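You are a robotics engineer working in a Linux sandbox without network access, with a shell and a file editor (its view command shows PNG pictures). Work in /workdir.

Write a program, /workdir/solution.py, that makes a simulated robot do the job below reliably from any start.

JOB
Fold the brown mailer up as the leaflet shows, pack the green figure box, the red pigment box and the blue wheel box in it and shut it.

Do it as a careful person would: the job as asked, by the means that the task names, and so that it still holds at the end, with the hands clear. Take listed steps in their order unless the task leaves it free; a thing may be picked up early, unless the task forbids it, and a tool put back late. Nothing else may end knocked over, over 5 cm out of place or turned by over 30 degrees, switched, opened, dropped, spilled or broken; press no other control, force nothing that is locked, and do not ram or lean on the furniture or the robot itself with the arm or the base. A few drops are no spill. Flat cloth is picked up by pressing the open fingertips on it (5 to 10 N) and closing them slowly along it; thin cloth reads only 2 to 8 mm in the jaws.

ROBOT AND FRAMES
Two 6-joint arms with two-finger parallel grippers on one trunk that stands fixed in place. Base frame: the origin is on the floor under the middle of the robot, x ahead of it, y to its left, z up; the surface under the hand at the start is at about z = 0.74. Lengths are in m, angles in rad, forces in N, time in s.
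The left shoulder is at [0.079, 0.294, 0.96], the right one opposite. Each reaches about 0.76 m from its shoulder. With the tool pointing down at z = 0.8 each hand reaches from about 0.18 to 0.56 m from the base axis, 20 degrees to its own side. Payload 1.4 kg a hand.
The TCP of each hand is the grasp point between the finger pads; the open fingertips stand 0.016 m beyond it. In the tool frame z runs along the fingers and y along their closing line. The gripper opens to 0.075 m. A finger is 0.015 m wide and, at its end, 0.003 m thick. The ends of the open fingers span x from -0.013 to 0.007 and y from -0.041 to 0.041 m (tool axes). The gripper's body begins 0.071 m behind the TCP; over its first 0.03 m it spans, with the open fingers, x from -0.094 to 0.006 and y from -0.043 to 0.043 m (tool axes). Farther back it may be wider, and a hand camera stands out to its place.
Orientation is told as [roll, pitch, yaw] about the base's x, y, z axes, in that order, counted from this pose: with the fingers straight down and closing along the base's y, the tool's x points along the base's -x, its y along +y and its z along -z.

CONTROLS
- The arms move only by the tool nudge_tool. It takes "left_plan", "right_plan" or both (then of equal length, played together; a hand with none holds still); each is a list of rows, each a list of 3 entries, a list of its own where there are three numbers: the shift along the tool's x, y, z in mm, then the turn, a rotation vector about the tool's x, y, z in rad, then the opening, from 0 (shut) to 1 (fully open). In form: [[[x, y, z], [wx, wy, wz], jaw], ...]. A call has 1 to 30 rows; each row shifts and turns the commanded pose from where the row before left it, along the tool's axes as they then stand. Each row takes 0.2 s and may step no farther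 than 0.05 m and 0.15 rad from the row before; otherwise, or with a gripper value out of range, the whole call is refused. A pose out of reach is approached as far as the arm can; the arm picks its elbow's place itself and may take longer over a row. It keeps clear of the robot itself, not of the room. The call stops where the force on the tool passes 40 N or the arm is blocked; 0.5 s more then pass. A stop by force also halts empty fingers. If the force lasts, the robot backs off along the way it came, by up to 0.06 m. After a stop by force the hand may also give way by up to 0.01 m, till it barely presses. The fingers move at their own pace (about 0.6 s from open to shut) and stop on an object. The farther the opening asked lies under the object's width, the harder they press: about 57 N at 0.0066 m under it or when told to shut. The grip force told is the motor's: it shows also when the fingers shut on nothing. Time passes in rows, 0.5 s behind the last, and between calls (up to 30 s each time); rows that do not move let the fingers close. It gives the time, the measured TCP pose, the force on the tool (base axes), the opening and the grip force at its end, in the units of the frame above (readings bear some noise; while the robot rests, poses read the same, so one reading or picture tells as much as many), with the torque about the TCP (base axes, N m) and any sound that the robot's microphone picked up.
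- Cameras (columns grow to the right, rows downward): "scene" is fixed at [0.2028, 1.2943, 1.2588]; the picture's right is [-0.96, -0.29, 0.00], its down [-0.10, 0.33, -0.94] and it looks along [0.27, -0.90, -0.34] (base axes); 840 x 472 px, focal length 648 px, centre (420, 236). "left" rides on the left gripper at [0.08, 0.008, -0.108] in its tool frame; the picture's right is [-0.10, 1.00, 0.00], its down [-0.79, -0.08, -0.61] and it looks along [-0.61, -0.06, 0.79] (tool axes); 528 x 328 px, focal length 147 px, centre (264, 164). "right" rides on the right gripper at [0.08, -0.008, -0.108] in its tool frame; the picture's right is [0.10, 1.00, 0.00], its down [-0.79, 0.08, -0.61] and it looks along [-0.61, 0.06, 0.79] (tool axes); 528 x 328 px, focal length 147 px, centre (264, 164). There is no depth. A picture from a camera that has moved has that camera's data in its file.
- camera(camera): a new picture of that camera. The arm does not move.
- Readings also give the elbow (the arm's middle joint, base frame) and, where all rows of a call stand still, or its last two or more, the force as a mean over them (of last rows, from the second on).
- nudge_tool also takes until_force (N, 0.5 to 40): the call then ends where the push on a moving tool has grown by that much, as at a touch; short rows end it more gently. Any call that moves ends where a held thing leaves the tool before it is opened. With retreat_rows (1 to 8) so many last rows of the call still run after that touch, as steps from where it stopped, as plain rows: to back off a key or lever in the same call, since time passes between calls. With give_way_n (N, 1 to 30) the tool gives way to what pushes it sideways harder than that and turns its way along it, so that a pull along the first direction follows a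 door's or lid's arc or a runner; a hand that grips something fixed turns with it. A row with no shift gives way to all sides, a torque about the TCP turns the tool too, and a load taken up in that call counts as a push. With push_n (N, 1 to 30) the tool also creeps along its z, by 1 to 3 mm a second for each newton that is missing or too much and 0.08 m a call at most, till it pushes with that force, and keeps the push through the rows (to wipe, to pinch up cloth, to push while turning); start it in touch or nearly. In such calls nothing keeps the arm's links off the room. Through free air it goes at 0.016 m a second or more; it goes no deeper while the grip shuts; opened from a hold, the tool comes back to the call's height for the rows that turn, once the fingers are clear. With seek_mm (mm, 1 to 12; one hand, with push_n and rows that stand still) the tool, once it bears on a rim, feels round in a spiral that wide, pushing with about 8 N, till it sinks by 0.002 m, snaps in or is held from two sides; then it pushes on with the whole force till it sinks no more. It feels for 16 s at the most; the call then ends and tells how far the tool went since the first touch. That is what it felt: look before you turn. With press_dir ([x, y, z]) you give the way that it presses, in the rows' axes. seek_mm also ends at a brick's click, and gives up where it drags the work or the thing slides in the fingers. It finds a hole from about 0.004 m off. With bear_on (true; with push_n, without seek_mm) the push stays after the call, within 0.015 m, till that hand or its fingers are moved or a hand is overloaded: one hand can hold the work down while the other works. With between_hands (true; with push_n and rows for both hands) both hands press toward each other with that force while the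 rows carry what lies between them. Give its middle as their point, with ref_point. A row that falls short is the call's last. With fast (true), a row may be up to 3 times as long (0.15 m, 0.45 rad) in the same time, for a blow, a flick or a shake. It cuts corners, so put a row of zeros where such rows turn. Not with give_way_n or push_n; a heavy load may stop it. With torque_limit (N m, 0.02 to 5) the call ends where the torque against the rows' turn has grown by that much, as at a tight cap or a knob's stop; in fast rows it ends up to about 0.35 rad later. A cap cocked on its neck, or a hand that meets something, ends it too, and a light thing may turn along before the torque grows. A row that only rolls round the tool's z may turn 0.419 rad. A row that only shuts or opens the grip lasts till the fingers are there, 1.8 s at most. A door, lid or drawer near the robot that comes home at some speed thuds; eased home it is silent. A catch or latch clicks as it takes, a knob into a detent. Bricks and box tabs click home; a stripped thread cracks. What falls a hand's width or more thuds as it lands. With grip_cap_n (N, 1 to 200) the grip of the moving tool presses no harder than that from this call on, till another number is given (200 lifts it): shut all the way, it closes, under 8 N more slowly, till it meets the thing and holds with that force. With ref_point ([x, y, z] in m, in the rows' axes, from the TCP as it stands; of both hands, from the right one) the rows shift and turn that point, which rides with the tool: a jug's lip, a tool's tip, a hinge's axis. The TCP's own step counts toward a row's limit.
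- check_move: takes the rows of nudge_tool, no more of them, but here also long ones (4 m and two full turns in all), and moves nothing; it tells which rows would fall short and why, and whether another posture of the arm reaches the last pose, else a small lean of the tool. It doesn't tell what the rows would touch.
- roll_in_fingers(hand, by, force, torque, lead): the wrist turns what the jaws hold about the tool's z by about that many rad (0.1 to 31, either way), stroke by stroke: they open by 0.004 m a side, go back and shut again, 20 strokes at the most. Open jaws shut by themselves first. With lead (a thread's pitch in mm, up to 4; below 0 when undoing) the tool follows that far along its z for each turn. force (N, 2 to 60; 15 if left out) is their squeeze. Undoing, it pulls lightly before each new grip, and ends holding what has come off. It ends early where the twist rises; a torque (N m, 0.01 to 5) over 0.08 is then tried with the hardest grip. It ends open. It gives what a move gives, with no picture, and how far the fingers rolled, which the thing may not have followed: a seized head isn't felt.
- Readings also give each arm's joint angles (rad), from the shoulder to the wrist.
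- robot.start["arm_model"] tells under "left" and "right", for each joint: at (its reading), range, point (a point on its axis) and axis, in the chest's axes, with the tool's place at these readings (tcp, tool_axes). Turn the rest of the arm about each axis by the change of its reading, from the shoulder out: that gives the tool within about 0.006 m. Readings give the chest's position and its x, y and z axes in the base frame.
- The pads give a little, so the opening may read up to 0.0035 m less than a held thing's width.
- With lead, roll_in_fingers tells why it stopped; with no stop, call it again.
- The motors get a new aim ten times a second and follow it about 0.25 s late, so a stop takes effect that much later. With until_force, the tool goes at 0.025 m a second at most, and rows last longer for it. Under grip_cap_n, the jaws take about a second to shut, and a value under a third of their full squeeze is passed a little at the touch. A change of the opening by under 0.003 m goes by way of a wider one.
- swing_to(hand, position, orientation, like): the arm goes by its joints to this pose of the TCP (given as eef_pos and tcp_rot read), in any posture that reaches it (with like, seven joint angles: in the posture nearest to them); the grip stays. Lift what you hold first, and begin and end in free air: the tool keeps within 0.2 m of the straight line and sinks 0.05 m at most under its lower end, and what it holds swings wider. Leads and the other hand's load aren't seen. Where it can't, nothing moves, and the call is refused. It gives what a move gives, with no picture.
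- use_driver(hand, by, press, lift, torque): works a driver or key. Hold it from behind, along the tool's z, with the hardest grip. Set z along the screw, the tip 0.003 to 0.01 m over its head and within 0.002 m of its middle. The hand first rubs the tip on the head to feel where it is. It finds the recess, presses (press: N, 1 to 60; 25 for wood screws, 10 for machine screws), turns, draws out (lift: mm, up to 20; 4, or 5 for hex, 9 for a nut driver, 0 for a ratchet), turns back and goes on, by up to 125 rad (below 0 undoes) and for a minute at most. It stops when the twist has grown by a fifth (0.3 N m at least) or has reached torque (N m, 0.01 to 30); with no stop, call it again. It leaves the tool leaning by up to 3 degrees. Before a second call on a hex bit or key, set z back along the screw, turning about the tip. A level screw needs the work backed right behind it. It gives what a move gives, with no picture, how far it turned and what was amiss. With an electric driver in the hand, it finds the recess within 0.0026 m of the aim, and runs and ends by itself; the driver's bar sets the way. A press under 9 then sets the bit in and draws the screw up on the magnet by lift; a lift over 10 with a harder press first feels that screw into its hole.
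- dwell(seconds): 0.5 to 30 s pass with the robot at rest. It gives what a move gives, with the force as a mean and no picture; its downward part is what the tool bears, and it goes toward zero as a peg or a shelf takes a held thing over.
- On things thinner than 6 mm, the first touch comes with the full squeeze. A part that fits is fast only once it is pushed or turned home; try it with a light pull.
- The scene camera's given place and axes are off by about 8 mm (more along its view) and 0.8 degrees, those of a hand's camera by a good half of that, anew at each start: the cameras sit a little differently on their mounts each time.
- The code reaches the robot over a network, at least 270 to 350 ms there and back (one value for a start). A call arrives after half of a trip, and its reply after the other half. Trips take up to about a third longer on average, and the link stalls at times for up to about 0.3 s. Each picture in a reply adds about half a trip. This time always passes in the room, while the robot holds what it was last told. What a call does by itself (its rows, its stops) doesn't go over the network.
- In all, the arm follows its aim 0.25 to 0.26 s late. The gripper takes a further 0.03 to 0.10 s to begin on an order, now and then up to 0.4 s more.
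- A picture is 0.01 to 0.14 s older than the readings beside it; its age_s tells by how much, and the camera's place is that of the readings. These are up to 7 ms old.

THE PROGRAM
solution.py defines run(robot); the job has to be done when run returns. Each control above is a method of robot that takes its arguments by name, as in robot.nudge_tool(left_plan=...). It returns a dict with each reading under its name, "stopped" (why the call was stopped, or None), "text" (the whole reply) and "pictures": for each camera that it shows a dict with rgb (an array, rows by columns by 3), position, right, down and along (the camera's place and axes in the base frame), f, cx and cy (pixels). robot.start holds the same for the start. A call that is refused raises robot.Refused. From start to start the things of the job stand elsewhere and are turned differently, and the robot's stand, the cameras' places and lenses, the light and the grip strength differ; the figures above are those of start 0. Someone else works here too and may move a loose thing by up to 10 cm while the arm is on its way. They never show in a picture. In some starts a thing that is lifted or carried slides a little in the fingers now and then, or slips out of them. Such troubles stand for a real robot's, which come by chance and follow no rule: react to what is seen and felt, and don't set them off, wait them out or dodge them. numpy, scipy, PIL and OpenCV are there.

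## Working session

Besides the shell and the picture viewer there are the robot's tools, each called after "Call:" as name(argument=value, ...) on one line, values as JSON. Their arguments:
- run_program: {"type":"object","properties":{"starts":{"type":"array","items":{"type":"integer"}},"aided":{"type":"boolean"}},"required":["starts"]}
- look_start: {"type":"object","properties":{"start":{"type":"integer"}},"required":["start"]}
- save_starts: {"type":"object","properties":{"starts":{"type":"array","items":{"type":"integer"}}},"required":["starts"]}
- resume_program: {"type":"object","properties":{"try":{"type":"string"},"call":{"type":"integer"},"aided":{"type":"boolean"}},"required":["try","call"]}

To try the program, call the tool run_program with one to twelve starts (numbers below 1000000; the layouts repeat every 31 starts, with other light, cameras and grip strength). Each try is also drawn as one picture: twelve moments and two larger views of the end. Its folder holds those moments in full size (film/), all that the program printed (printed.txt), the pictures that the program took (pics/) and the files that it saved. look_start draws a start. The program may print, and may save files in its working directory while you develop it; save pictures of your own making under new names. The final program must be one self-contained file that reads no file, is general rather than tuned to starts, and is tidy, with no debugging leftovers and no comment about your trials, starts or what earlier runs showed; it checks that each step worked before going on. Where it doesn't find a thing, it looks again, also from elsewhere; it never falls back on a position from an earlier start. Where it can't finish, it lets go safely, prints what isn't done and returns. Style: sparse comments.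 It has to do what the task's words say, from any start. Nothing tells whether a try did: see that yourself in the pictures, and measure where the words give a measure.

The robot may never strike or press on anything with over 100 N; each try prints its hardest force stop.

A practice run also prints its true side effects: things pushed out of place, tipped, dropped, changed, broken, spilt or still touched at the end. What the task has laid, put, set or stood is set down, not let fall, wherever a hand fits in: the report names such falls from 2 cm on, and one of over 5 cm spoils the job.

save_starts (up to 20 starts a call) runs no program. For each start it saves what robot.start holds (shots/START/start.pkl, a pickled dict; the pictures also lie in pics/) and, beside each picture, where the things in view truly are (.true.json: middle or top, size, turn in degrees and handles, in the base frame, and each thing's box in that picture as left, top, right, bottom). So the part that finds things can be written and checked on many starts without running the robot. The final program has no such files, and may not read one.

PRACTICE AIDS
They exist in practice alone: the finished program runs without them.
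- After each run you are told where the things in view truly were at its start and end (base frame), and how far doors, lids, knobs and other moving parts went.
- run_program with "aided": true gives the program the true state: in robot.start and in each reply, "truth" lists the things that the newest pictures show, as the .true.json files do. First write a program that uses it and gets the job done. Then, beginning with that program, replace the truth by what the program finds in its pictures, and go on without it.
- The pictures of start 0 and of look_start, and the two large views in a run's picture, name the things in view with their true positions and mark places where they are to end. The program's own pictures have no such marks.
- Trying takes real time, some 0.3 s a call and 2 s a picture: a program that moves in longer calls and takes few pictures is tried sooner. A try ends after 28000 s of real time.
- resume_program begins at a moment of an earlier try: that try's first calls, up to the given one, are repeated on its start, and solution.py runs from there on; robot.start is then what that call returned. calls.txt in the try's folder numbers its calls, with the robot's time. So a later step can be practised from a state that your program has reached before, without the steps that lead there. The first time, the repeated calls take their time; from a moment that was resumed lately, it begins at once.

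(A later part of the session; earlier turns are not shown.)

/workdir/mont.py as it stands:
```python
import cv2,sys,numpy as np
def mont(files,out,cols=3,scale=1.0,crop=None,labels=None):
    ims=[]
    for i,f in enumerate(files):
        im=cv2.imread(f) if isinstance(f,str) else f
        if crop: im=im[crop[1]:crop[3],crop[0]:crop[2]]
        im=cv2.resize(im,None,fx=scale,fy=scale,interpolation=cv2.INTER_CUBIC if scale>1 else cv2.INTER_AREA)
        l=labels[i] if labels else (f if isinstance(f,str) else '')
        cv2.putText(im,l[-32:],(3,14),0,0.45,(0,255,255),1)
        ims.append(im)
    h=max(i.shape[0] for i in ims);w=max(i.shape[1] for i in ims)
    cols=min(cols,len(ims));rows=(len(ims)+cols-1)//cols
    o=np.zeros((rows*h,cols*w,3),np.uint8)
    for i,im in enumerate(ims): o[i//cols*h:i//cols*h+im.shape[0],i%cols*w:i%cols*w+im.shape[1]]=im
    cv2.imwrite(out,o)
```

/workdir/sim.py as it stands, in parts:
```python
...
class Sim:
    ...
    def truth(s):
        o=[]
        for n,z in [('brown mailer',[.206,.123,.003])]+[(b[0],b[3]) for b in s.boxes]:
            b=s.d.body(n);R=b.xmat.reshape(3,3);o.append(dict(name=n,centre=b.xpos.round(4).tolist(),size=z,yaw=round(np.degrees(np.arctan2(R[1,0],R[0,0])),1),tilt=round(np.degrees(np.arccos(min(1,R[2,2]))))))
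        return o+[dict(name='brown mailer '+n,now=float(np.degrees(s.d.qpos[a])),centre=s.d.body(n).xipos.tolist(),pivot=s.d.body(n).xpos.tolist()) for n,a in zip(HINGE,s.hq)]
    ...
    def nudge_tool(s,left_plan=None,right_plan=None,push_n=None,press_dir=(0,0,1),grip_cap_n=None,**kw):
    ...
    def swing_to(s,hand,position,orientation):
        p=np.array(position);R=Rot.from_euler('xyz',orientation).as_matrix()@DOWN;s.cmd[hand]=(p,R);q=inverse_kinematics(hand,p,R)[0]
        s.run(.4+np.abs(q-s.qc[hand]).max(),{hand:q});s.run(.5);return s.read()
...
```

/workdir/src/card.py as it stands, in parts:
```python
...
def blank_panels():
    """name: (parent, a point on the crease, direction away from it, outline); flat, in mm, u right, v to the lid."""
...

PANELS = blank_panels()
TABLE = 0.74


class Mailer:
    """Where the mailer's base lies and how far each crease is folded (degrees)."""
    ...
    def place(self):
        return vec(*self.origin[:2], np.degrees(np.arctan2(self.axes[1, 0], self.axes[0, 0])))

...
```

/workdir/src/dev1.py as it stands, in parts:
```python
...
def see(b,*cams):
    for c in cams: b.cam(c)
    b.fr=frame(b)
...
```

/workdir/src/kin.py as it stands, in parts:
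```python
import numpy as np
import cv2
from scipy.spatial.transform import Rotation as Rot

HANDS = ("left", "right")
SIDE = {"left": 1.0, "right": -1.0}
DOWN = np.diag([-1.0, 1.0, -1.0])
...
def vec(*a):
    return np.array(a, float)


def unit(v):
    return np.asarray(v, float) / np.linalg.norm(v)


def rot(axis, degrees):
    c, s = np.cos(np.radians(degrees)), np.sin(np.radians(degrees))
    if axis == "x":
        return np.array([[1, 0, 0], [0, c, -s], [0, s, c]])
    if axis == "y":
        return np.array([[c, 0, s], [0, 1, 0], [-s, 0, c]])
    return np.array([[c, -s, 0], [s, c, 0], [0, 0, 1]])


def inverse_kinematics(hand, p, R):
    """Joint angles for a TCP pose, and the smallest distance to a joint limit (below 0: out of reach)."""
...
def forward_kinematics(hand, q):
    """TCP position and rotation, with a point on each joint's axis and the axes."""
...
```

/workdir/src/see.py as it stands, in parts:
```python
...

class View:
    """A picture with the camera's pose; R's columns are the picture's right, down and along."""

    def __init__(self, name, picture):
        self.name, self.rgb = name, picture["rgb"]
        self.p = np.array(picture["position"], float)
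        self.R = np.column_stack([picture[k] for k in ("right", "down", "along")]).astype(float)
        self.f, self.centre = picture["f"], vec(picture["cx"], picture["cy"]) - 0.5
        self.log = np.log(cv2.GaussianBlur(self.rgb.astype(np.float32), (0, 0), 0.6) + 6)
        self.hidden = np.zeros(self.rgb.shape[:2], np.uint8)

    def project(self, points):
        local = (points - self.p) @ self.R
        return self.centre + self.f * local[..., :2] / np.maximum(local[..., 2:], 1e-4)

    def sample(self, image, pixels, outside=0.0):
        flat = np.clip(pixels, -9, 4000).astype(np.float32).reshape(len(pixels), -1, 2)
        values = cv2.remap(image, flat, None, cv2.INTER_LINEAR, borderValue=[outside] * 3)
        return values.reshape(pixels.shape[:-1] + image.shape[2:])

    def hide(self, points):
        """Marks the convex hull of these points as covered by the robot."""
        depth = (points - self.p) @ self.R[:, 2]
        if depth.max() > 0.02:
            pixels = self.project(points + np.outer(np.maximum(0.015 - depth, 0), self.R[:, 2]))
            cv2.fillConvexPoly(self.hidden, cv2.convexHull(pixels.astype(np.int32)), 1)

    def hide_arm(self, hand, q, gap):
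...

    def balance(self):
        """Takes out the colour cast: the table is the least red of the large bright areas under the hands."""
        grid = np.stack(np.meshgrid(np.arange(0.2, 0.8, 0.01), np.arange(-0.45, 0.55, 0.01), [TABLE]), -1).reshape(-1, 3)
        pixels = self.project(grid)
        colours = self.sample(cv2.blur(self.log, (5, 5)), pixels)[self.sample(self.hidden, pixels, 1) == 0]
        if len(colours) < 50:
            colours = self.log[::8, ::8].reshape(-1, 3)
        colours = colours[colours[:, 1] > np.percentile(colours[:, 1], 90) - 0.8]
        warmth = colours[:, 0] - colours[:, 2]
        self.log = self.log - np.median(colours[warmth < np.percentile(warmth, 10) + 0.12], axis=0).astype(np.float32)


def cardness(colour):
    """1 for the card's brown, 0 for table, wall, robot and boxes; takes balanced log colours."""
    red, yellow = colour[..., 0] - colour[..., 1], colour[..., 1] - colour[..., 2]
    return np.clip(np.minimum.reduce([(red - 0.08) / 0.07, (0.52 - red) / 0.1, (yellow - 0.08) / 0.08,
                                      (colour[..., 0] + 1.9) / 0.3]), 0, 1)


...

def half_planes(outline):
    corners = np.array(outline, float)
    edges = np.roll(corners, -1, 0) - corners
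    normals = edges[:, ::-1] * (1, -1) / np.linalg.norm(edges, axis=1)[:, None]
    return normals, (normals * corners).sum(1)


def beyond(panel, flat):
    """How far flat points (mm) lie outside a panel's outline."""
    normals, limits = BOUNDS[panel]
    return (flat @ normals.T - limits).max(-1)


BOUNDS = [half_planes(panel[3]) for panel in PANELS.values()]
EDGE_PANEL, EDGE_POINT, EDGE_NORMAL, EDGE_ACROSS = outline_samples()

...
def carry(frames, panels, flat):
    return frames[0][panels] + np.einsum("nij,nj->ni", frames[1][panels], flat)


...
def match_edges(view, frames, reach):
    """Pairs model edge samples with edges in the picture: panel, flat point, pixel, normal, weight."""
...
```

```bash
cd /workdir && mkdir -p old && cp -r src old/ && cp mk x old/ && cat > src/body.py <<'E'


TIP = vec(0, 0, 0.016)
NONE = np.zeros(3)
TRUNK_FRONT = 0.145


class Pose(NamedTuple):
    """Fingertip position, tool axes, opening, and the force and moment that the hand is to exert."""
    tip: np.ndarray
    R: np.ndarray
    jaw: float = 0.0
    force: np.ndarray = NONE
    moment: np.ndarray = NONE

    @classmethod
    def of(cls, hand, q, jaw):
        p, R, _, _ = forward_kinematics(hand, q)
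        return cls(p + R @ TIP, R, jaw)

    def joints(self, hand):
        return inverse_kinematics(hand, self.tip - self.R @ TIP, self.R)[0]

    def margin(self, hand):
        return inverse_kinematics(hand, self.tip - self.R @ TIP, self.R)[1]

    def but(self, **changes):
        return self._replace(**changes)

    def raised(self, mm):
        return Pose(self.tip + vec(0, 0, mm / 1000), self.R, self.jaw)

    def backed(self, mm):
        return Pose(self.tip - self.R[:, 2] * mm / 1000, self.R, self.jaw)

    def toward(self, other, share):
        blend = Pose(*(a + (b - a) * share for a, b in zip(self, other)))
        return blend.but(R=self.R @ turn(turn_between(self.R, other.R) * share))


def loft(*sections):
    """Points on the skin of a body given in mm by sections (z, x from, x to, y from, y to) in tool axes."""
    rings = []
    for a, b in zip(sections, sections[1:]):
        for z, x0, x1, y0, y1 in np.linspace(a, b, abs(b[0] - a[0]) // 10 + 2):
            xs, ys = (np.linspace(lo, hi, int((hi - lo) / 16) + 2) for lo, hi in ((x0, x1), (y0, y1)))
            rings += [(x, y, z) for x in xs for y in ys if x in (x0, x1) or y in (y0, y1)]
    return np.array(rings) / 1000


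FINGER = [loft((0, -5, 6, 0, 2), (-25, -27, 6, 0, 7.5), (-54, -56, 6, 0, 19)),
          loft((-54, -56, 6, 0, 19), (-66, -92, 6, 0, 23), (-75, -92, 6, 0, 23))]
PALM = loft((-75, -94, 6, -43, 43), (-100, -94, 6, -43, 43))
CAMERA = [loft((-125, -15, 80, -10, 10), (-135, -15, 80, -10, 10)), loft((-118, 72, 102, -19, 19), (-148, 72, 102, -19, 19))]


def arm_parts(hand, pose):
    """The arm as convex parts: points and the radius round them. The camera's two parts come last."""
    _, _, joints, axes = forward_kinematics(hand, pose.joints(hand))
    fingers = [(part + (0, 0.0375 * pose.jaw, 0)) * (1, s, 1) for part in FINGER for s in (1, -1)]
    links = [(joints[4], joints[4] + pose.R[:, 2] * 0.06, 0.031), (joints[3], joints[4], 0.036),
             (joints[4], joints[4] + SIDE[hand] * axes[4] * 0.065, 0.036), (joints[2], joints[3], 0.042)]
    return ([(np.linspace(a, b, 7), radius) for a, b, radius in links]
            + [(pose.tip + part @ pose.R.T, 0.0) for part in fingers + [PALM] + CAMERA])


def arm_points(hand, pose):
    parts = arm_parts(hand, pose)
    return np.vstack([points for points, _ in parts]), np.concatenate([[radius] * len(points) for points, radius in parts])


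def clearances(hand, pose, mailer, other=None):
    """Distances in mm from the arm to table, trunk, every raised panel and the other arm."""
    points, radii = arm_points(hand, pose)
    found = {"table": (points[:, 2] - radii).min() - TABLE,
             "trunk": (np.maximum(points[:, 0] - TRUNK_FRONT, points[:, 2] - 0.92) - radii).min() + 0.01}
    for i, (name, p, R) in enumerate(zip(PANELS, *mailer.frames())):
        if abs(R[2, 2]) < 0.997 or p[2] > TABLE + 0.015:
            local = (points - p) @ R
            found[name] = (np.hypot(np.maximum(beyond(i, local[:, :2] * 1000), 0) / 1000, local[:, 2]) - radii).min()
    if other is not None:
        found["other arm"] = (cdist(points[::2], other[0][::2]) - radii[::2, None] - other[1][::2]).min() - 0.02
    return {name: distance * 1000 for name, distance in found.items()}
E
cat > src/rig.py <<'E'


STIFFNESS = vec(80, 80, 80, 13, 13, 13)
PLAY = vec(0.003, 0.012, 0.007, 0.006, 0.006, 0.0045)
FLEX = vec(0, 0.0007, 0.0018, 0.006, 0, 0)
OTHER = {"left": "right", "right": "left"}
REST = {hand: Pose(vec(0.36, 0.04 + 0.26 * SIDE[hand], 0.98), rot("z", -35 * SIDE[hand]) @ DOWN) for hand in HANDS}


class Trouble(Exception):
    """A step did not go as planned."""


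def weight_torques(hand, q):
    p, R, joints, axes = forward_kinematics(hand, q)
    masses = [(1.3, (joints[1] + joints[2]) / 2, 2), (1.0, (joints[2] + joints[3]) / 2, 3),
              (0.45, joints[4] + SIDE[hand] * axes[4] * 0.05, 4), (0.4, joints[4], 5),
              (0.6, joints[4] + R[:, 2] * 0.075, 6), (0.08, p + R @ vec(0.06, 0, -0.11), 6)]
    return sum(-9.8 * mass * np.cross(axes, at - joints)[:, 2] * (np.arange(6) < count) for mass, at, count in masses)


class Arm:
    """One arm's aim, its last command and the offsets of its joints."""

    def __init__(self, hand):
        self.hand, self.offsets, self.play, self.torques = hand, np.zeros(6), np.zeros(6), np.zeros(6)
        self.q = self.gap = self.felt = self.aim = self.command = None

    def read(self, reply):
        R = Rot.from_euler("xyz", reply[self.hand + "_tcp_rot"]).as_matrix() @ DOWN
        self.q = inverse_kinematics(self.hand, vec(*reply[self.hand + "_eef_pos"]), R)[0]
        self.gap, self.felt = reply[self.hand + "_finger_gap"], vec(*reply[self.hand + "_wrist_force"])

    def skew(self, q):
        """True joint angles less the readings."""
        return self.offsets + FLEX * (weight_torques(self.hand, q) - self.torques)

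    @property
    def pose(self):
        return Pose.of(self.hand, self.q + self.skew(self.q), min(self.gap / 0.075, 1.0))

    def relax(self):
        self.torques, self.play = np.zeros(6), np.zeros(6)
        self.aim = self.pose.but(jaw=self.aim.jaw) if self.aim else self.pose
        self.command = forward_kinematics(self.hand, self.q)[:2]

    def row_to(self, pose):
        """The row that takes the soft joints to this pose and lets them exert its load."""
        q = pose.joints(self.hand)
        _, _, joints, axes = forward_kinematics(self.hand, q)
        self.torques = np.cross(axes, pose.tip - joints) @ pose.force + axes @ pose.moment
        self.play = np.clip(self.play + 2 * (q - self.aim.joints(self.hand)), -PLAY, PLAY)
        (p, R), self.aim = self.command, pose
        self.command = forward_kinematics(self.hand, q - self.skew(q) + self.play + self.torques / STIFFNESS)[:2]
        return [((self.command[0] - p) @ R * 1000).tolist(), turn_between(R, self.command[1]).tolist(), float(np.clip(pose.jaw, 0, 1))]


def rows_between(a, b, step):
    load = np.linalg.norm(b.force - a.force) / 60 + np.linalg.norm(b.moment - a.moment) / 13
    return int(max(np.linalg.norm(b.tip - a.tip) * 1000 / step, (np.linalg.norm(turn_between(a.R, b.R)) + 2 * load) / 0.115)) + 1


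class Rig:
    """Both arms, moved in true coordinates."""

    def __init__(self, robot):
        self.robot, self.arms = robot, {hand: Arm(hand) for hand in HANDS}
        self.read(robot.start)
        for arm in self.arms.values():
            arm.relax()

    def read(self, reply):
        self.sound = str(reply.get("sound") or "")
        for arm in self.arms.values():
            arm.read(reply)

    def anchor(self, hand):
        """Gives the present command as an absolute one, since rows are only relative. Needs free air."""
        p, R = self.arms[hand].command
        self.read(self.robot.swing_to(hand=hand, position=p.tolist(), orientation=Rot.from_matrix(R @ DOWN).as_euler("xyz").tolist()))

    def move(self, goals, step=30, **options):
        """Takes each named hand through its poses, in step with the other, by at most step mm a row."""
        goals = {hand: poses if isinstance(poses, list) else [poses] for hand, poses in goals.items()}
        paths = {hand: [self.arms[hand].aim] for hand in goals}
        for i in range(max(map(len, goals.values()))):
            legs = {hand: (paths[hand][-1], poses[min(i, len(poses) - 1)]) for hand, poses in goals.items()}
            count = max(rows_between(a, b, step) for a, b in legs.values())
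            for hand, (a, b) in legs.items():
                paths[hand] += [a.toward(b, (k + 1) / count) for k in range(count)]
        for hand, path in paths.items():
            if min(pose.margin(hand) for pose in path[1:]) < min(0.03, path[0].margin(hand) - 0.01):
                raise Trouble(f"a pose is out of the {hand} arm's reach")
        for i in range(1, max(map(len, paths.values())), 30):
            plans = {hand + "_plan": [self.arms[hand].row_to(pose) for pose in path[i:i + 30]] for hand, path in paths.items()}
            reply = self.robot.nudge_tool(**plans, **options)
            self.read(reply)
            if reply["stopped"] or "out of reach" in reply["text"]:
                for arm in self.arms.values():
                    arm.relax()
                raise Trouble(reply["stopped"] or "an arm fell short")

    def travel(self, hand, goal, mailer):
        """Goes to the goal by the roomiest of a few ways round the mailer and the other arm."""
        start, other = self.arms[hand].aim.raised(0), arm_points(OTHER[hand], self.arms[OTHER[hand]].aim)

        def room(pose):
            found = clearances(hand, pose, mailer, other)
            return min(found["table"] - 18, *found.values()) if pose.margin(hand) > 0.04 else -1000

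        def by_joints(stops):
            path = []
            for a, b in zip(stops, stops[1:]):
                qa, qb = a.joints(hand), b.joints(hand)
                shares = np.linspace(0, 1, int(max(rows_between(a, b, 24), np.abs(qb - qa).max() / 0.1) * 1.1) + 2)[1:]
                path += [Pose.of(hand, qa + (qb - qa) * k, a.jaw + (b.jaw - a.jaw) * k) for k in shares]
            return path

        needed, best = min(20, room(start) - 2, room(goal) - 2), (-np.inf, [goal])
        for stops in ([], [start.backed(40), goal.backed(40)], [start.raised(50), goal.raised(50)],
                      [start.raised(110), goal.raised(110)], [start.backed(90), goal.backed(90)],
                      [start.backed(70), REST[hand], goal.backed(70)], [start.raised(90), REST[hand], goal.raised(90)]):
            if best[0] < needed and all(pose.margin(hand) > 0.04 for pose in stops + [goal]):
                path = by_joints([start] + stops + [goal])
                best = max(best, (min(map(room, path)), path), key=lambda way: way[0])
        self.move({hand: best[1]}, step=42)
E
cat > src/track.py <<'E'


ARM_SPREAD = np.repeat([0.012, 0.03, 0.004, 0.007], 3)
CAMERA_SLOTS = {"left": slice(0, 12), "right": slice(12, 24), "scene": slice(24, 30)}
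MAILER_SLOTS, CREASE_SLOTS = slice(30, 36), slice(36, 36 + len(PANELS))
VIEW_SLACK = np.repeat([0.001, 0.003], 3)


def moved_by(crease):
    return [crease] + [name for child, panel in PANELS.items() if panel[0] == crease for name in moved_by(child)]


MOVED = np.array([[name in moved_by(crease) and crease != "base" for crease in PANELS] for name in PANELS])


class Cell(Rig):
    """The arms, the cameras' errors and the mailer, estimated together from the card's edges in the pictures."""

    def __init__(self, robot):
        super().__init__(robot)
        self.mailer, self.errors, self.support = None, np.zeros(30), 0.0
        self.covariance = np.diag(np.r_[ARM_SPREAD, ARM_SPREAD, [0.01] * 3, [0.015] * 3, [1] * 6] ** 2)

    def picture(self, name):
        view = View(name, self.robot.camera(camera=name)["pictures"][name])
        if name in HANDS:
            arm = self.arms[name]
            view.mount(arm.q, arm.skew(arm.q) - arm.offsets)
        view.correct(self.errors[CAMERA_SLOTS[name]])
        for hand, arm in self.arms.items():
            view.hide_arm(hand, arm.pose)
        view.balance()
        return view

    def expect(self, mailer, mm=5, degrees=3, tilt=0.01):
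        """Takes this as the mailer's state, give or take so much."""
        self.mailer = mailer
        self.covariance[MAILER_SLOTS], self.covariance[:, MAILER_SLOTS] = 0, 0
        spread = np.r_[vec(mm, mm, tilt * 2) / 1000, np.radians([tilt, tilt, degrees])]
        self.covariance[MAILER_SLOTS, MAILER_SLOTS] = np.diag(spread ** 2)

    def fit(self, views, reaches, give=0.01, learn=False):
        """Refines the mailer's pose and its creases (by about give degrees), and with learn the cameras' errors too."""
        start = self.mailer
        spread = np.r_[[np.radians(give)] * len(PANELS), np.tile(VIEW_SLACK, len(views))]
        prior = block_diag(np.linalg.inv(self.covariance), np.diag(spread ** -2))
        slack = [slice(CREASE_SLOTS.stop + 6 * i, CREASE_SLOTS.stop + 6 * i + 6) for i in range(len(views))]
        x, frames = np.zeros(len(prior)), start.frames()
        for view in views:
            view.correct(self.errors[CAMERA_SLOTS[view.name]])
        for reach in reaches:
            matches = [match_edges(view, frames, reach) for view in views]
            for _ in range(3):
                normal, slope, good = prior.copy(), prior @ x, []
                pivots = carry(frames, np.arange(len(PANELS)), CREASE_POINT)
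                hinges = np.einsum("nij,nj->ni", frames[1], CREASE_AXIS)
                for view, own, (panels, flat, pixels, out, weight) in zip(views, slack, matches):
                    points = carry(frames, panels, flat)
                    miss, pull = ((view.project(points) - pixels) * out).sum(1), view.gradient(points, out)
                    J = np.zeros((len(points), len(x)))
                    J[:, own] = -np.hstack([pull, np.cross(points - view.p, pull)])
                    J[:, CAMERA_SLOTS[view.name]] = J[:, own] @ view.sensitivity
                    J[:, MAILER_SLOTS] = np.hstack([pull, np.cross(points - self.mailer.origin, pull)])
                    J[:, CREASE_SLOTS] = (np.cross(points, pull) @ hinges.T + pull @ np.cross(pivots, hinges).T) * MOVED[panels]
                    good += list((weight > 0) & (np.abs(miss) < 1.5))
                    weight = weight / (1 + (4 * miss / reach) ** 2) * (3 / reach) ** 2
                    normal += J.T @ (J * weight[:, None])
                    slope += J.T @ (weight * miss)
                x = x - np.linalg.solve(normal, slope)
                angles = {name: start.angles.get(name, 0) + np.degrees(d) for name, d in zip(PANELS, x[CREASE_SLOTS])}
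                self.mailer = Mailer(start.origin + x[30:33], turn(x[33:36]) @ start.axes, angles)
                frames = self.mailer.frames()
                for view, own in zip(views, slack):
                    view.correct((self.errors + x[:30])[CAMERA_SLOTS[view.name]], x[own])
        self.support = sum(good) / (len(good) + 10)
        if learn and self.support > 0.6:
            self.errors, self.covariance = self.errors + x[:30], np.linalg.inv(normal)[:36, :36]
            for hand, arm in self.arms.items():
                arm.recalibrate(self.errors[CAMERA_SLOTS[hand]][:6])
        elif learn:
            self.mailer = start
        return self.support
E
python - <<'E'
import re
k=open('/workdir/src/kin.py').read()
k=k.replace('import numpy as np\nimport cv2\nfrom scipy','from typing import NamedTuple\n\nimport cv2\nimport numpy as np\nfrom scipy.linalg import block_diag\nfrom scipy.spatial.distance import cdist\nfrom scipy')
k=k.replace('def rot(axis, degrees):\n    c, s = np.cos(np.radians(degrees)), np.sin(np.radians(degrees))','def cos_sin(degrees):\n    return np.cos(np.radians(degrees)), np.sin(np.radians(degrees))\n\n\ndef turn(vector):\n    return cv2.Rodrigues(vector)[0]\n\n\ndef turn_between(a, b):\n    return Rot.from_matrix(a.T @ b).as_rotvec()\n\n\ndef rot(axis, degrees):\n    c, s = cos_sin(degrees)')
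open('/workdir/src/kin.py','w').write(k)
r=open('/workdir/src/rig.py').read()
r=r.replace('    def relax(self):','''    def recalibrate(self, offsets):
        self.aim = Pose.of(self.hand, self.aim.joints(self.hand) + offsets - self.offsets, self.aim.jaw)
        self.offsets = offsets

    def relax(self):''')
open('/workdir/src/rig.py','w').write(r)
s=open('/workdir/src/see.py').read()
a=s.index('def half_planes');b=s.index('EDGE_PANEL, EDGE_POINT')
hp=s[a:b];s=s[:a]+s[b:]
c=open('/workdir/src/card.py').read()
c=c.replace('PANELS = blank_panels()\nTABLE = 0.74\n',hp[:hp.index('BOUNDS = [')]+'TABLE = 0.74\nPANELS = blank_panels()\n'+hp[hp.index('BOUNDS = ['):]+'CREASE_POINT = np.array([(*panel[1], 0) for panel in PANELS.values()]) / 1000\nCREASE_AXIS = np.array([(dv, -du, 0) for _, _, (du, dv), _ in PANELS.values()], float)\n')
open('/workdir/src/card.py','w').write(c)
s='\n\n'+s[s.index('class View'):]
s=s.replace('''        self.p = np.array(picture["position"], float)
        self.R = np.column_stack([picture[k] for k in ("right", "down", "along")]).astype(float)
''','''        self.given = vec(*picture["position"]), np.column_stack([picture[k] for k in ("right", "down", "along")])
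        self.p, self.R = self.given
        self.q, self.sensitivity = None, np.eye(6)
''')
s=s.replace('''    def project(self''','''    def mount(self, q, flex):
        p, R, _, _ = forward_kinematics(self.name, q)
        self.q, self.given = q + flex, ((self.p - p) @ R, R.T @ self.R)

    def correct(self, errors, slack=np.zeros(6)):
        """Places the camera for these errors of its joints and its mount."""
        p, R = self.given[0] + errors[-6:-3], turn(errors[-3:]) @ self.given[1]
        if self.q is not None:
            tcp, tool, joints, axes = forward_kinematics(self.name, self.q + errors[:6])
            p, R = tcp + tool @ p, tool @ R
            self.sensitivity = np.hstack([np.hstack([np.cross(axes, p - joints), axes]).T, block_diag(tool, tool)])
        self.p, self.R = p + slack[:3], turn(slack[3:]) @ R

    def gradient(self, points, directions):
        """How each point's pixel moves along its direction as the point moves."""
        local = (points - self.p) @ self.R
        deeper = -(directions * local[:, :2]).sum(1) / local[:, 2]
        return np.column_stack([directions, deeper]) * self.f / local[:, 2:] @ self.R.T

    def project(self''')
a=s.index('    def hide(self');b=s.index('    def balance')
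s=s[:a]+'''    def hide_arm(self, hand, pose):
        own = hand == self.name
        for points, radius in arm_parts(hand, pose)[:-2 if own else None]:
            skin = (points[:, None] + BALL * (radius + (0.003 if own else 0.009))).reshape(-1, 3)
            skin = skin[(skin - self.p) @ self.R[:, 2] > 0.01]
            if len(skin):
                cv2.fillConvexPoly(self.hidden, cv2.convexHull(self.project(skin).astype(np.int32)), 1)

'''+s[b:]
s=s.replace('class View:','BALL = np.array([unit((x, y, z)) for x in (-1, 0, 1) for y in (-1, 0, 1) for z in (-1, 0, 1) if x or y or z])\n\n\nclass View:')
s+='''

def find_blank(views):
    """The flat blank's rough place, by matching its outline with the card seen on the table."""
    cell, corner, half = 0.006, vec(-0.25, -0.6), 60
    grid = np.stack(np.meshgrid(np.arange(230), np.arange(250)), -1) * cell + corner
    seen = np.zeros(grid.shape[:2], np.float32)
    for view in views:
        pixels = view.project(np.dstack([grid, np.full(seen.shape, TABLE)]))
        seen += (2 * cardness(view.sample(view.log, pixels)) - 1) * (view.sample(view.hidden, pixels, 1) == 0)
    found = []
    for yaw in range(-180, 180, 3):
        shape = np.zeros((2 * half + 1,) * 2, np.float32)
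        for *_, outline in PANELS.values():
            cv2.fillConvexPoly(shape, np.int32(np.round(outline @ rot("z", yaw)[:2, :2].T / 1000 / cell + half)), 1)
        pattern = 2.5 * shape - 1.5 * cv2.dilate(shape, np.ones((11, 11)))
        _, score, _, at = cv2.minMaxLoc(cv2.matchTemplate(np.clip(seen, -1, 1), pattern, cv2.TM_CCORR))
        found.append((score, *(corner + (vec(*at) + half) * cell), yaw))
    return Mailer.at(*max(found)[1:])
'''
open('/workdir/src/see.py','w').write(s)
E
cat > lib.py <<'E'
for f in 'kin card body see rig track'.split(): exec(compile(open(f'/workdir/src/{f}.py').read(),f,'exec'))
import pickle,glob,time,top
from mont import mont
np.set_printoptions(suppress=True,linewidth=190,precision=1)
def draw(v,M,reach=3,sc=1):
    im=v.rgb[...,::-1].copy();im[v.hidden>0]=im[v.hidden>0]//2+np.uint8([60,0,0]);im=cv2.resize(im,None,fx=sc,fy=sc);F=M.frames()
    pa,fl,px,out,w=match_edges(v,F,reach)
    for q,k in zip(v.project(carry(F,pa,fl)),w): cv2.circle(im,tuple(np.int32(((q+.5)*sc-.5)*8)),8,(0,255,0) if k else (0,0,255),-1,16,3)
    return im
class Shot:
    def __init__(s,n): s.start=top.start(n)
    def camera(s,camera): return s.start
E
cat > /tmp/t1.py <<'E'
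exec(open('/workdir/lib.py').read());ims=[]
for n in range(31):
    t=time.time();c=Cell(Shot(n));V=[c.picture(k) for k in('scene','left','right')];m=top.truth(n)['brown mailer'];T=vec(*m['centre'][:2],m['yaw'])
    c.expect(find_blank(V),20,5);a=c.mailer.place-T;s=c.fit(V,(30,20,12,8,5,3,3),learn=True)
    print(n,np.int32(a*[1e3,1e3,1]),np.int32((c.mailer.place-T)*[1e3,1e3,1]),round(s,2),end=' | ' if n%3<2 else '\n')
    if n in(12,): ims+=[draw(v,c.mailer) for v in V[1:]]
print(time.time()-t);mont(ims,'/workdir/v/a.png',2)
E
PYTHONPATH=. python /tmp/t1.py
```

```text
Traceback (most recent call last):
  File "/tmp/t1.py", line 1, in <module>
    exec(open('/workdir/lib.py').read());ims=[]
    ~~~~^^^^^^^^^^^^^^^^^^^^^^^^^^^^^^^^
  File "<string>", line 1, in <module>
  File "kin", line 3, in <module>
    t=time.time();c=Cell(Shot(n));V=[c.picture(k) for k in('scene','left','right')];m=top.truth(n)['brown mailer'];T=vec(*m['centre'][:2],m['yaw'])
    ^^^^^^
ModuleNotFoundError: No module named 'cv2'
```

View /workdir/v/a.png

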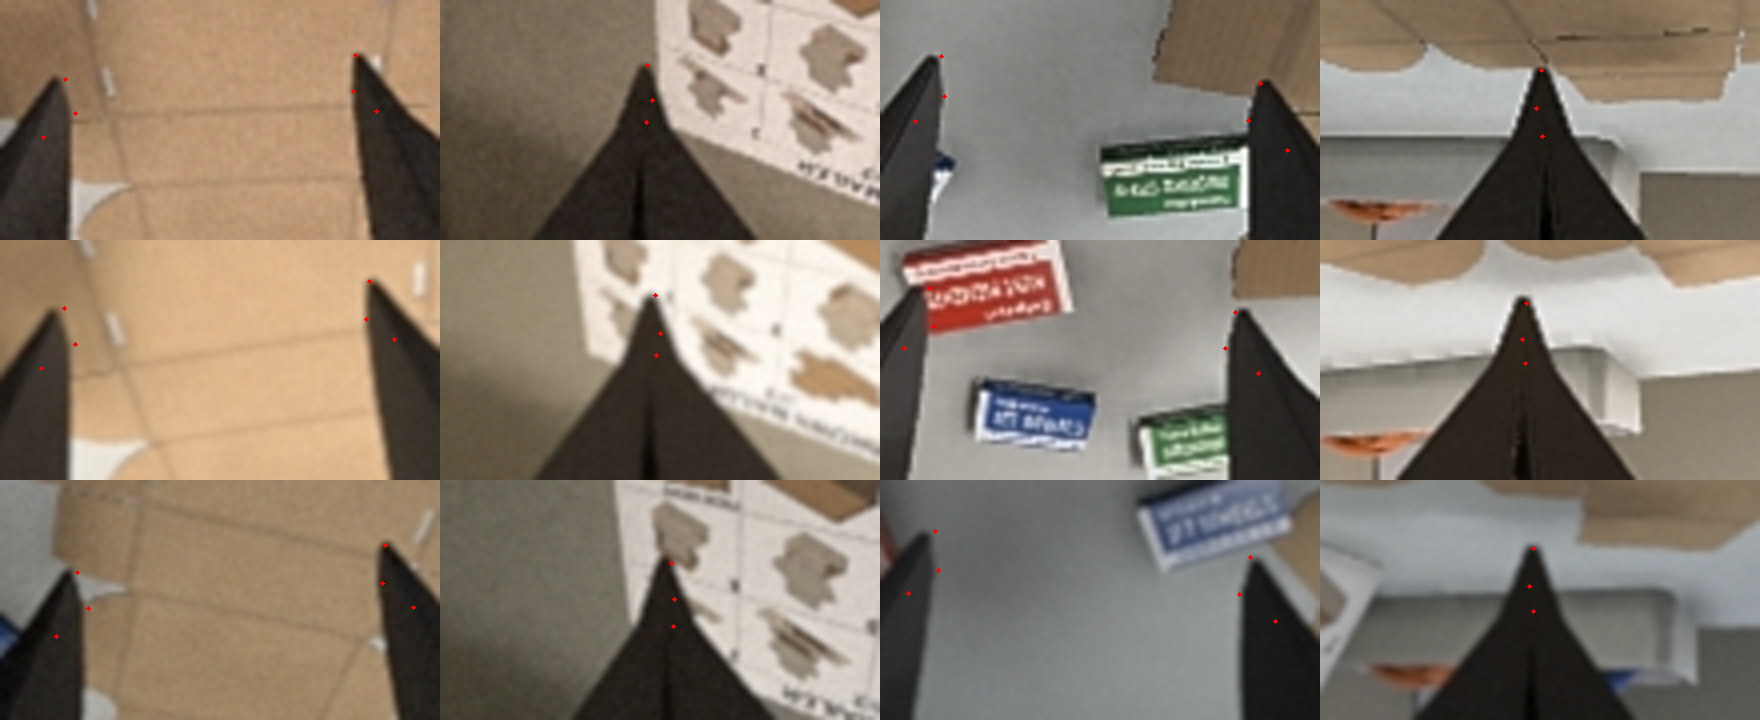

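```bash
cd /workdir && sed -i '1i import sys;sys.path.insert(0,"/workdir")' lib.py && sed -i "s|read(),f,'exec'|read(),f'/workdir/src/{f}.py','exec'|" lib.py && python /tmp/t1.py
```

```text
0 [-12  16   1] [4 3 0] 0.94 | 1 [ 15 -30  -2] [-2  1  0] 0.95 | 2 [ 9  0 -5] [-1 -2  0] 0.94
3 [-2  6  2] [-8 -3  0] 0.95 | 4 [ 3  0 -1] [-8 -1  0] 0.93 | 5 [-4 19 -2] [ 4 -2  0] 0.95
6 [-2 17  0] [1 0 0] 0.95 | 7 [-16   7   1] [5 3 0] 0.89 | 8 [-14  -2   0] [-7 -4  0] 0.94
9 [ -6 -12   0] [ 0 -6  0] 0.94 | 10 [-3  5  2] [-1  0  0] 0.94 | 11 [-1 -9 -1] [0 0 0] 0.95
12 [-8 12 -1] [ 3 -2  0] 0.89 | 13 [-1  5 -2] [-2  4  0] 0.94 | 14 [ 0  5 -1] [-1 -1  0] 0.93
15 [-10 -12  -2] [6 1 0] 0.94 | 16 [-5 -8 -1] [ 5 -1  0] 0.97 | 17 [ 4  8 -2] [2 0 0] 0.94
18 [ 3 -5 -2] [8 2 0] 0.93 | 19 [-16 -13   0] [-5 -3  0] 0.89 | 20 [10 -6 -1] [ 6 -2  0] 0.91
21 [-22  -1   2] [2 1 0] 0.85 | 22 [14 -8 -2] [-6 -1  0] 0.88 | 23 [ 5  5 -1] [-3  0  0] 0.89
24 [-12   9   1] [-4 -1  0] 0.94 | 25 [-1  4  0] [1 0 0] 0.89 | 26 [ 2  4 -2] [ 0 -1  0] 0.95
27 [ 2 -9 -1] [-1 -2  0] 0.95 | 28 [ 10 -27   1] [ 0 -1 -1] 0.94 | 29 [  0 -11   1] [-2 -1  0] 0.93
30 [-7 -9  0] [14  0  0] 0.96 | 0.47467875480651855
```

```bash
cd /workdir && cat >> src/see.py <<'E'


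BOXES = {"green figure box": (100, 55), "red pigment box": (90, 50), "blue wheel box": (80, 46)}
BOX_HEIGHT = 16


def box_colour(name, colour):
    r, g, b = np.moveaxis(colour, -1, 0)
    tests = {"green": (g - r > 0.14) & (g - b > 0.09), "red": (r - g > 0.5) & (r - g > 2 * (g - b)),
             "blue": (b - r > 0.25) & (b - g > 0.15)}
    return tests[name.split()[0]] & (colour.max(-1) > -1.5)


def footprint(place, size, margin=0.0):
    corners = vec((1, 1), (-1, 1), (-1, -1), (1, -1)) * (vec(*size) / 2 + margin) / 1000
    return place[:2] + corners @ rot("z", place[2])[:2, :2].T


def find_box(view, name, floor=TABLE):
    """A box's place (x, y, yaw) if the view shows the whole of it lying at that height, else None."""
    size, cell, corner = vec(*BOXES[name]), 0.0015, vec(0.12, -0.52)
    grid = np.stack(np.meshgrid(np.arange(500), np.arange(600)), -1) * cell + corner
    pixels = view.project(np.dstack([grid, np.full(grid.shape[:2], floor + BOX_HEIGHT / 1000)]))
    coloured = view.sample(np.float32(box_colour(name, view.log) & (view.hidden == 0)), pixels) > 0.5
    coloured = cv2.morphologyEx(np.uint8(coloured), cv2.MORPH_CLOSE, cv2.getStructuringElement(cv2.MORPH_ELLIPSE, (15, 15)))
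    found = []
    for contour in cv2.findContours(coloured, cv2.RETR_EXTERNAL, cv2.CHAIN_APPROX_SIMPLE)[0]:
        if cv2.contourArea(contour) * (cell * 1000) ** 2 > 0.4 * size.prod():
            top = cv2.convexHull(contour)[:, 0] * cell + corner
            bottom = view.p[:2] + (top - view.p[:2]) * (view.p[2] - floor) / (view.p[2] - floor - BOX_HEIGHT / 1000)
            area, both = cv2.intersectConvexConvex(np.float32(top * 1000), np.float32(bottom * 1000))
            if area > 0:
                centre, sides, yaw = cv2.minAreaRect(both)
                misfit = np.abs(sorted(sides, reverse=True) - size + 3).max()
                found.append((misfit, centre[0] / 1000, centre[1] / 1000, yaw - 90 * (sides[0] < sides[1])))
    return vec(*min(found)[1:]) if found and min(found)[0] < 17 else None
E
cat >> lib.py <<'E'
def truecam(c,v,M):
    c.expect(M,.01,.01);c.fit([v],(30,20,12,8,5,3,3));return c.support
E
cat > /tmp/t2.py <<'E'
exec(open('/workdir/lib.py').read());E={k:[] for k in('scene','left','right')};ims=[]
for n in range(31):
    c=Cell(Shot(n));V=[c.picture(k) for k in E];T=top.truth(n);m=T['brown mailer']
    c.expect(Mailer.at(*m['centre'][:2],m['yaw']),.1,.1);c.fit(V,(30,20,12,8,5,3,3),learn=True)
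    for b in BOXES:
        t=vec(*T[b]['centre'][:2],T[b]['yaw']);any=0
        for v in V:
            f=find_box(v,b)
            if f is not None: any=1;E[v.name].append([*((f-t)[:2]@rot('z',t[2])[:2,:2]*1e3),(f[2]-t[2]+90)%180-90])
        if not any:
            print('miss',n,b[:3],end='; ')
            for v in V[::2]: x,y=np.int32(v.project(vec(*t[:2],.75)));ims.append(cv2.resize(cv2.getRectSubPix(np.where(box_colour(b,v.log)[...,None]&(np.indices(v.hidden.shape).sum(0)%4==0)[...,None],255,v.rgb[...,::-1]).astype('u1'),(70,50),(float(x),float(y))),None,fx=2,fy=2))
for k,e in E.items(): print(k,len(e),np.percentile(np.abs(e),[50,90,100],axis=0).T.ravel())
mont(ims[:32],'/workdir/v/a.png',8)
E
python /tmp/t2.py
```

```text
miss 4 gre; miss 6 red; miss 17 red; miss 20 red; miss 23 red; scene 77 [ 2.1  4.5  7.6  2.3  6.4 13.   1.6  6.  11.9]
left 58 [2.4 5.4 8.3 2.  5.5 8.9 0.8 3.1 8.1]
right 52 [ 4.1  9.9 13.5  3.5  7.6  9.4  0.6  3.4  9.8]
```

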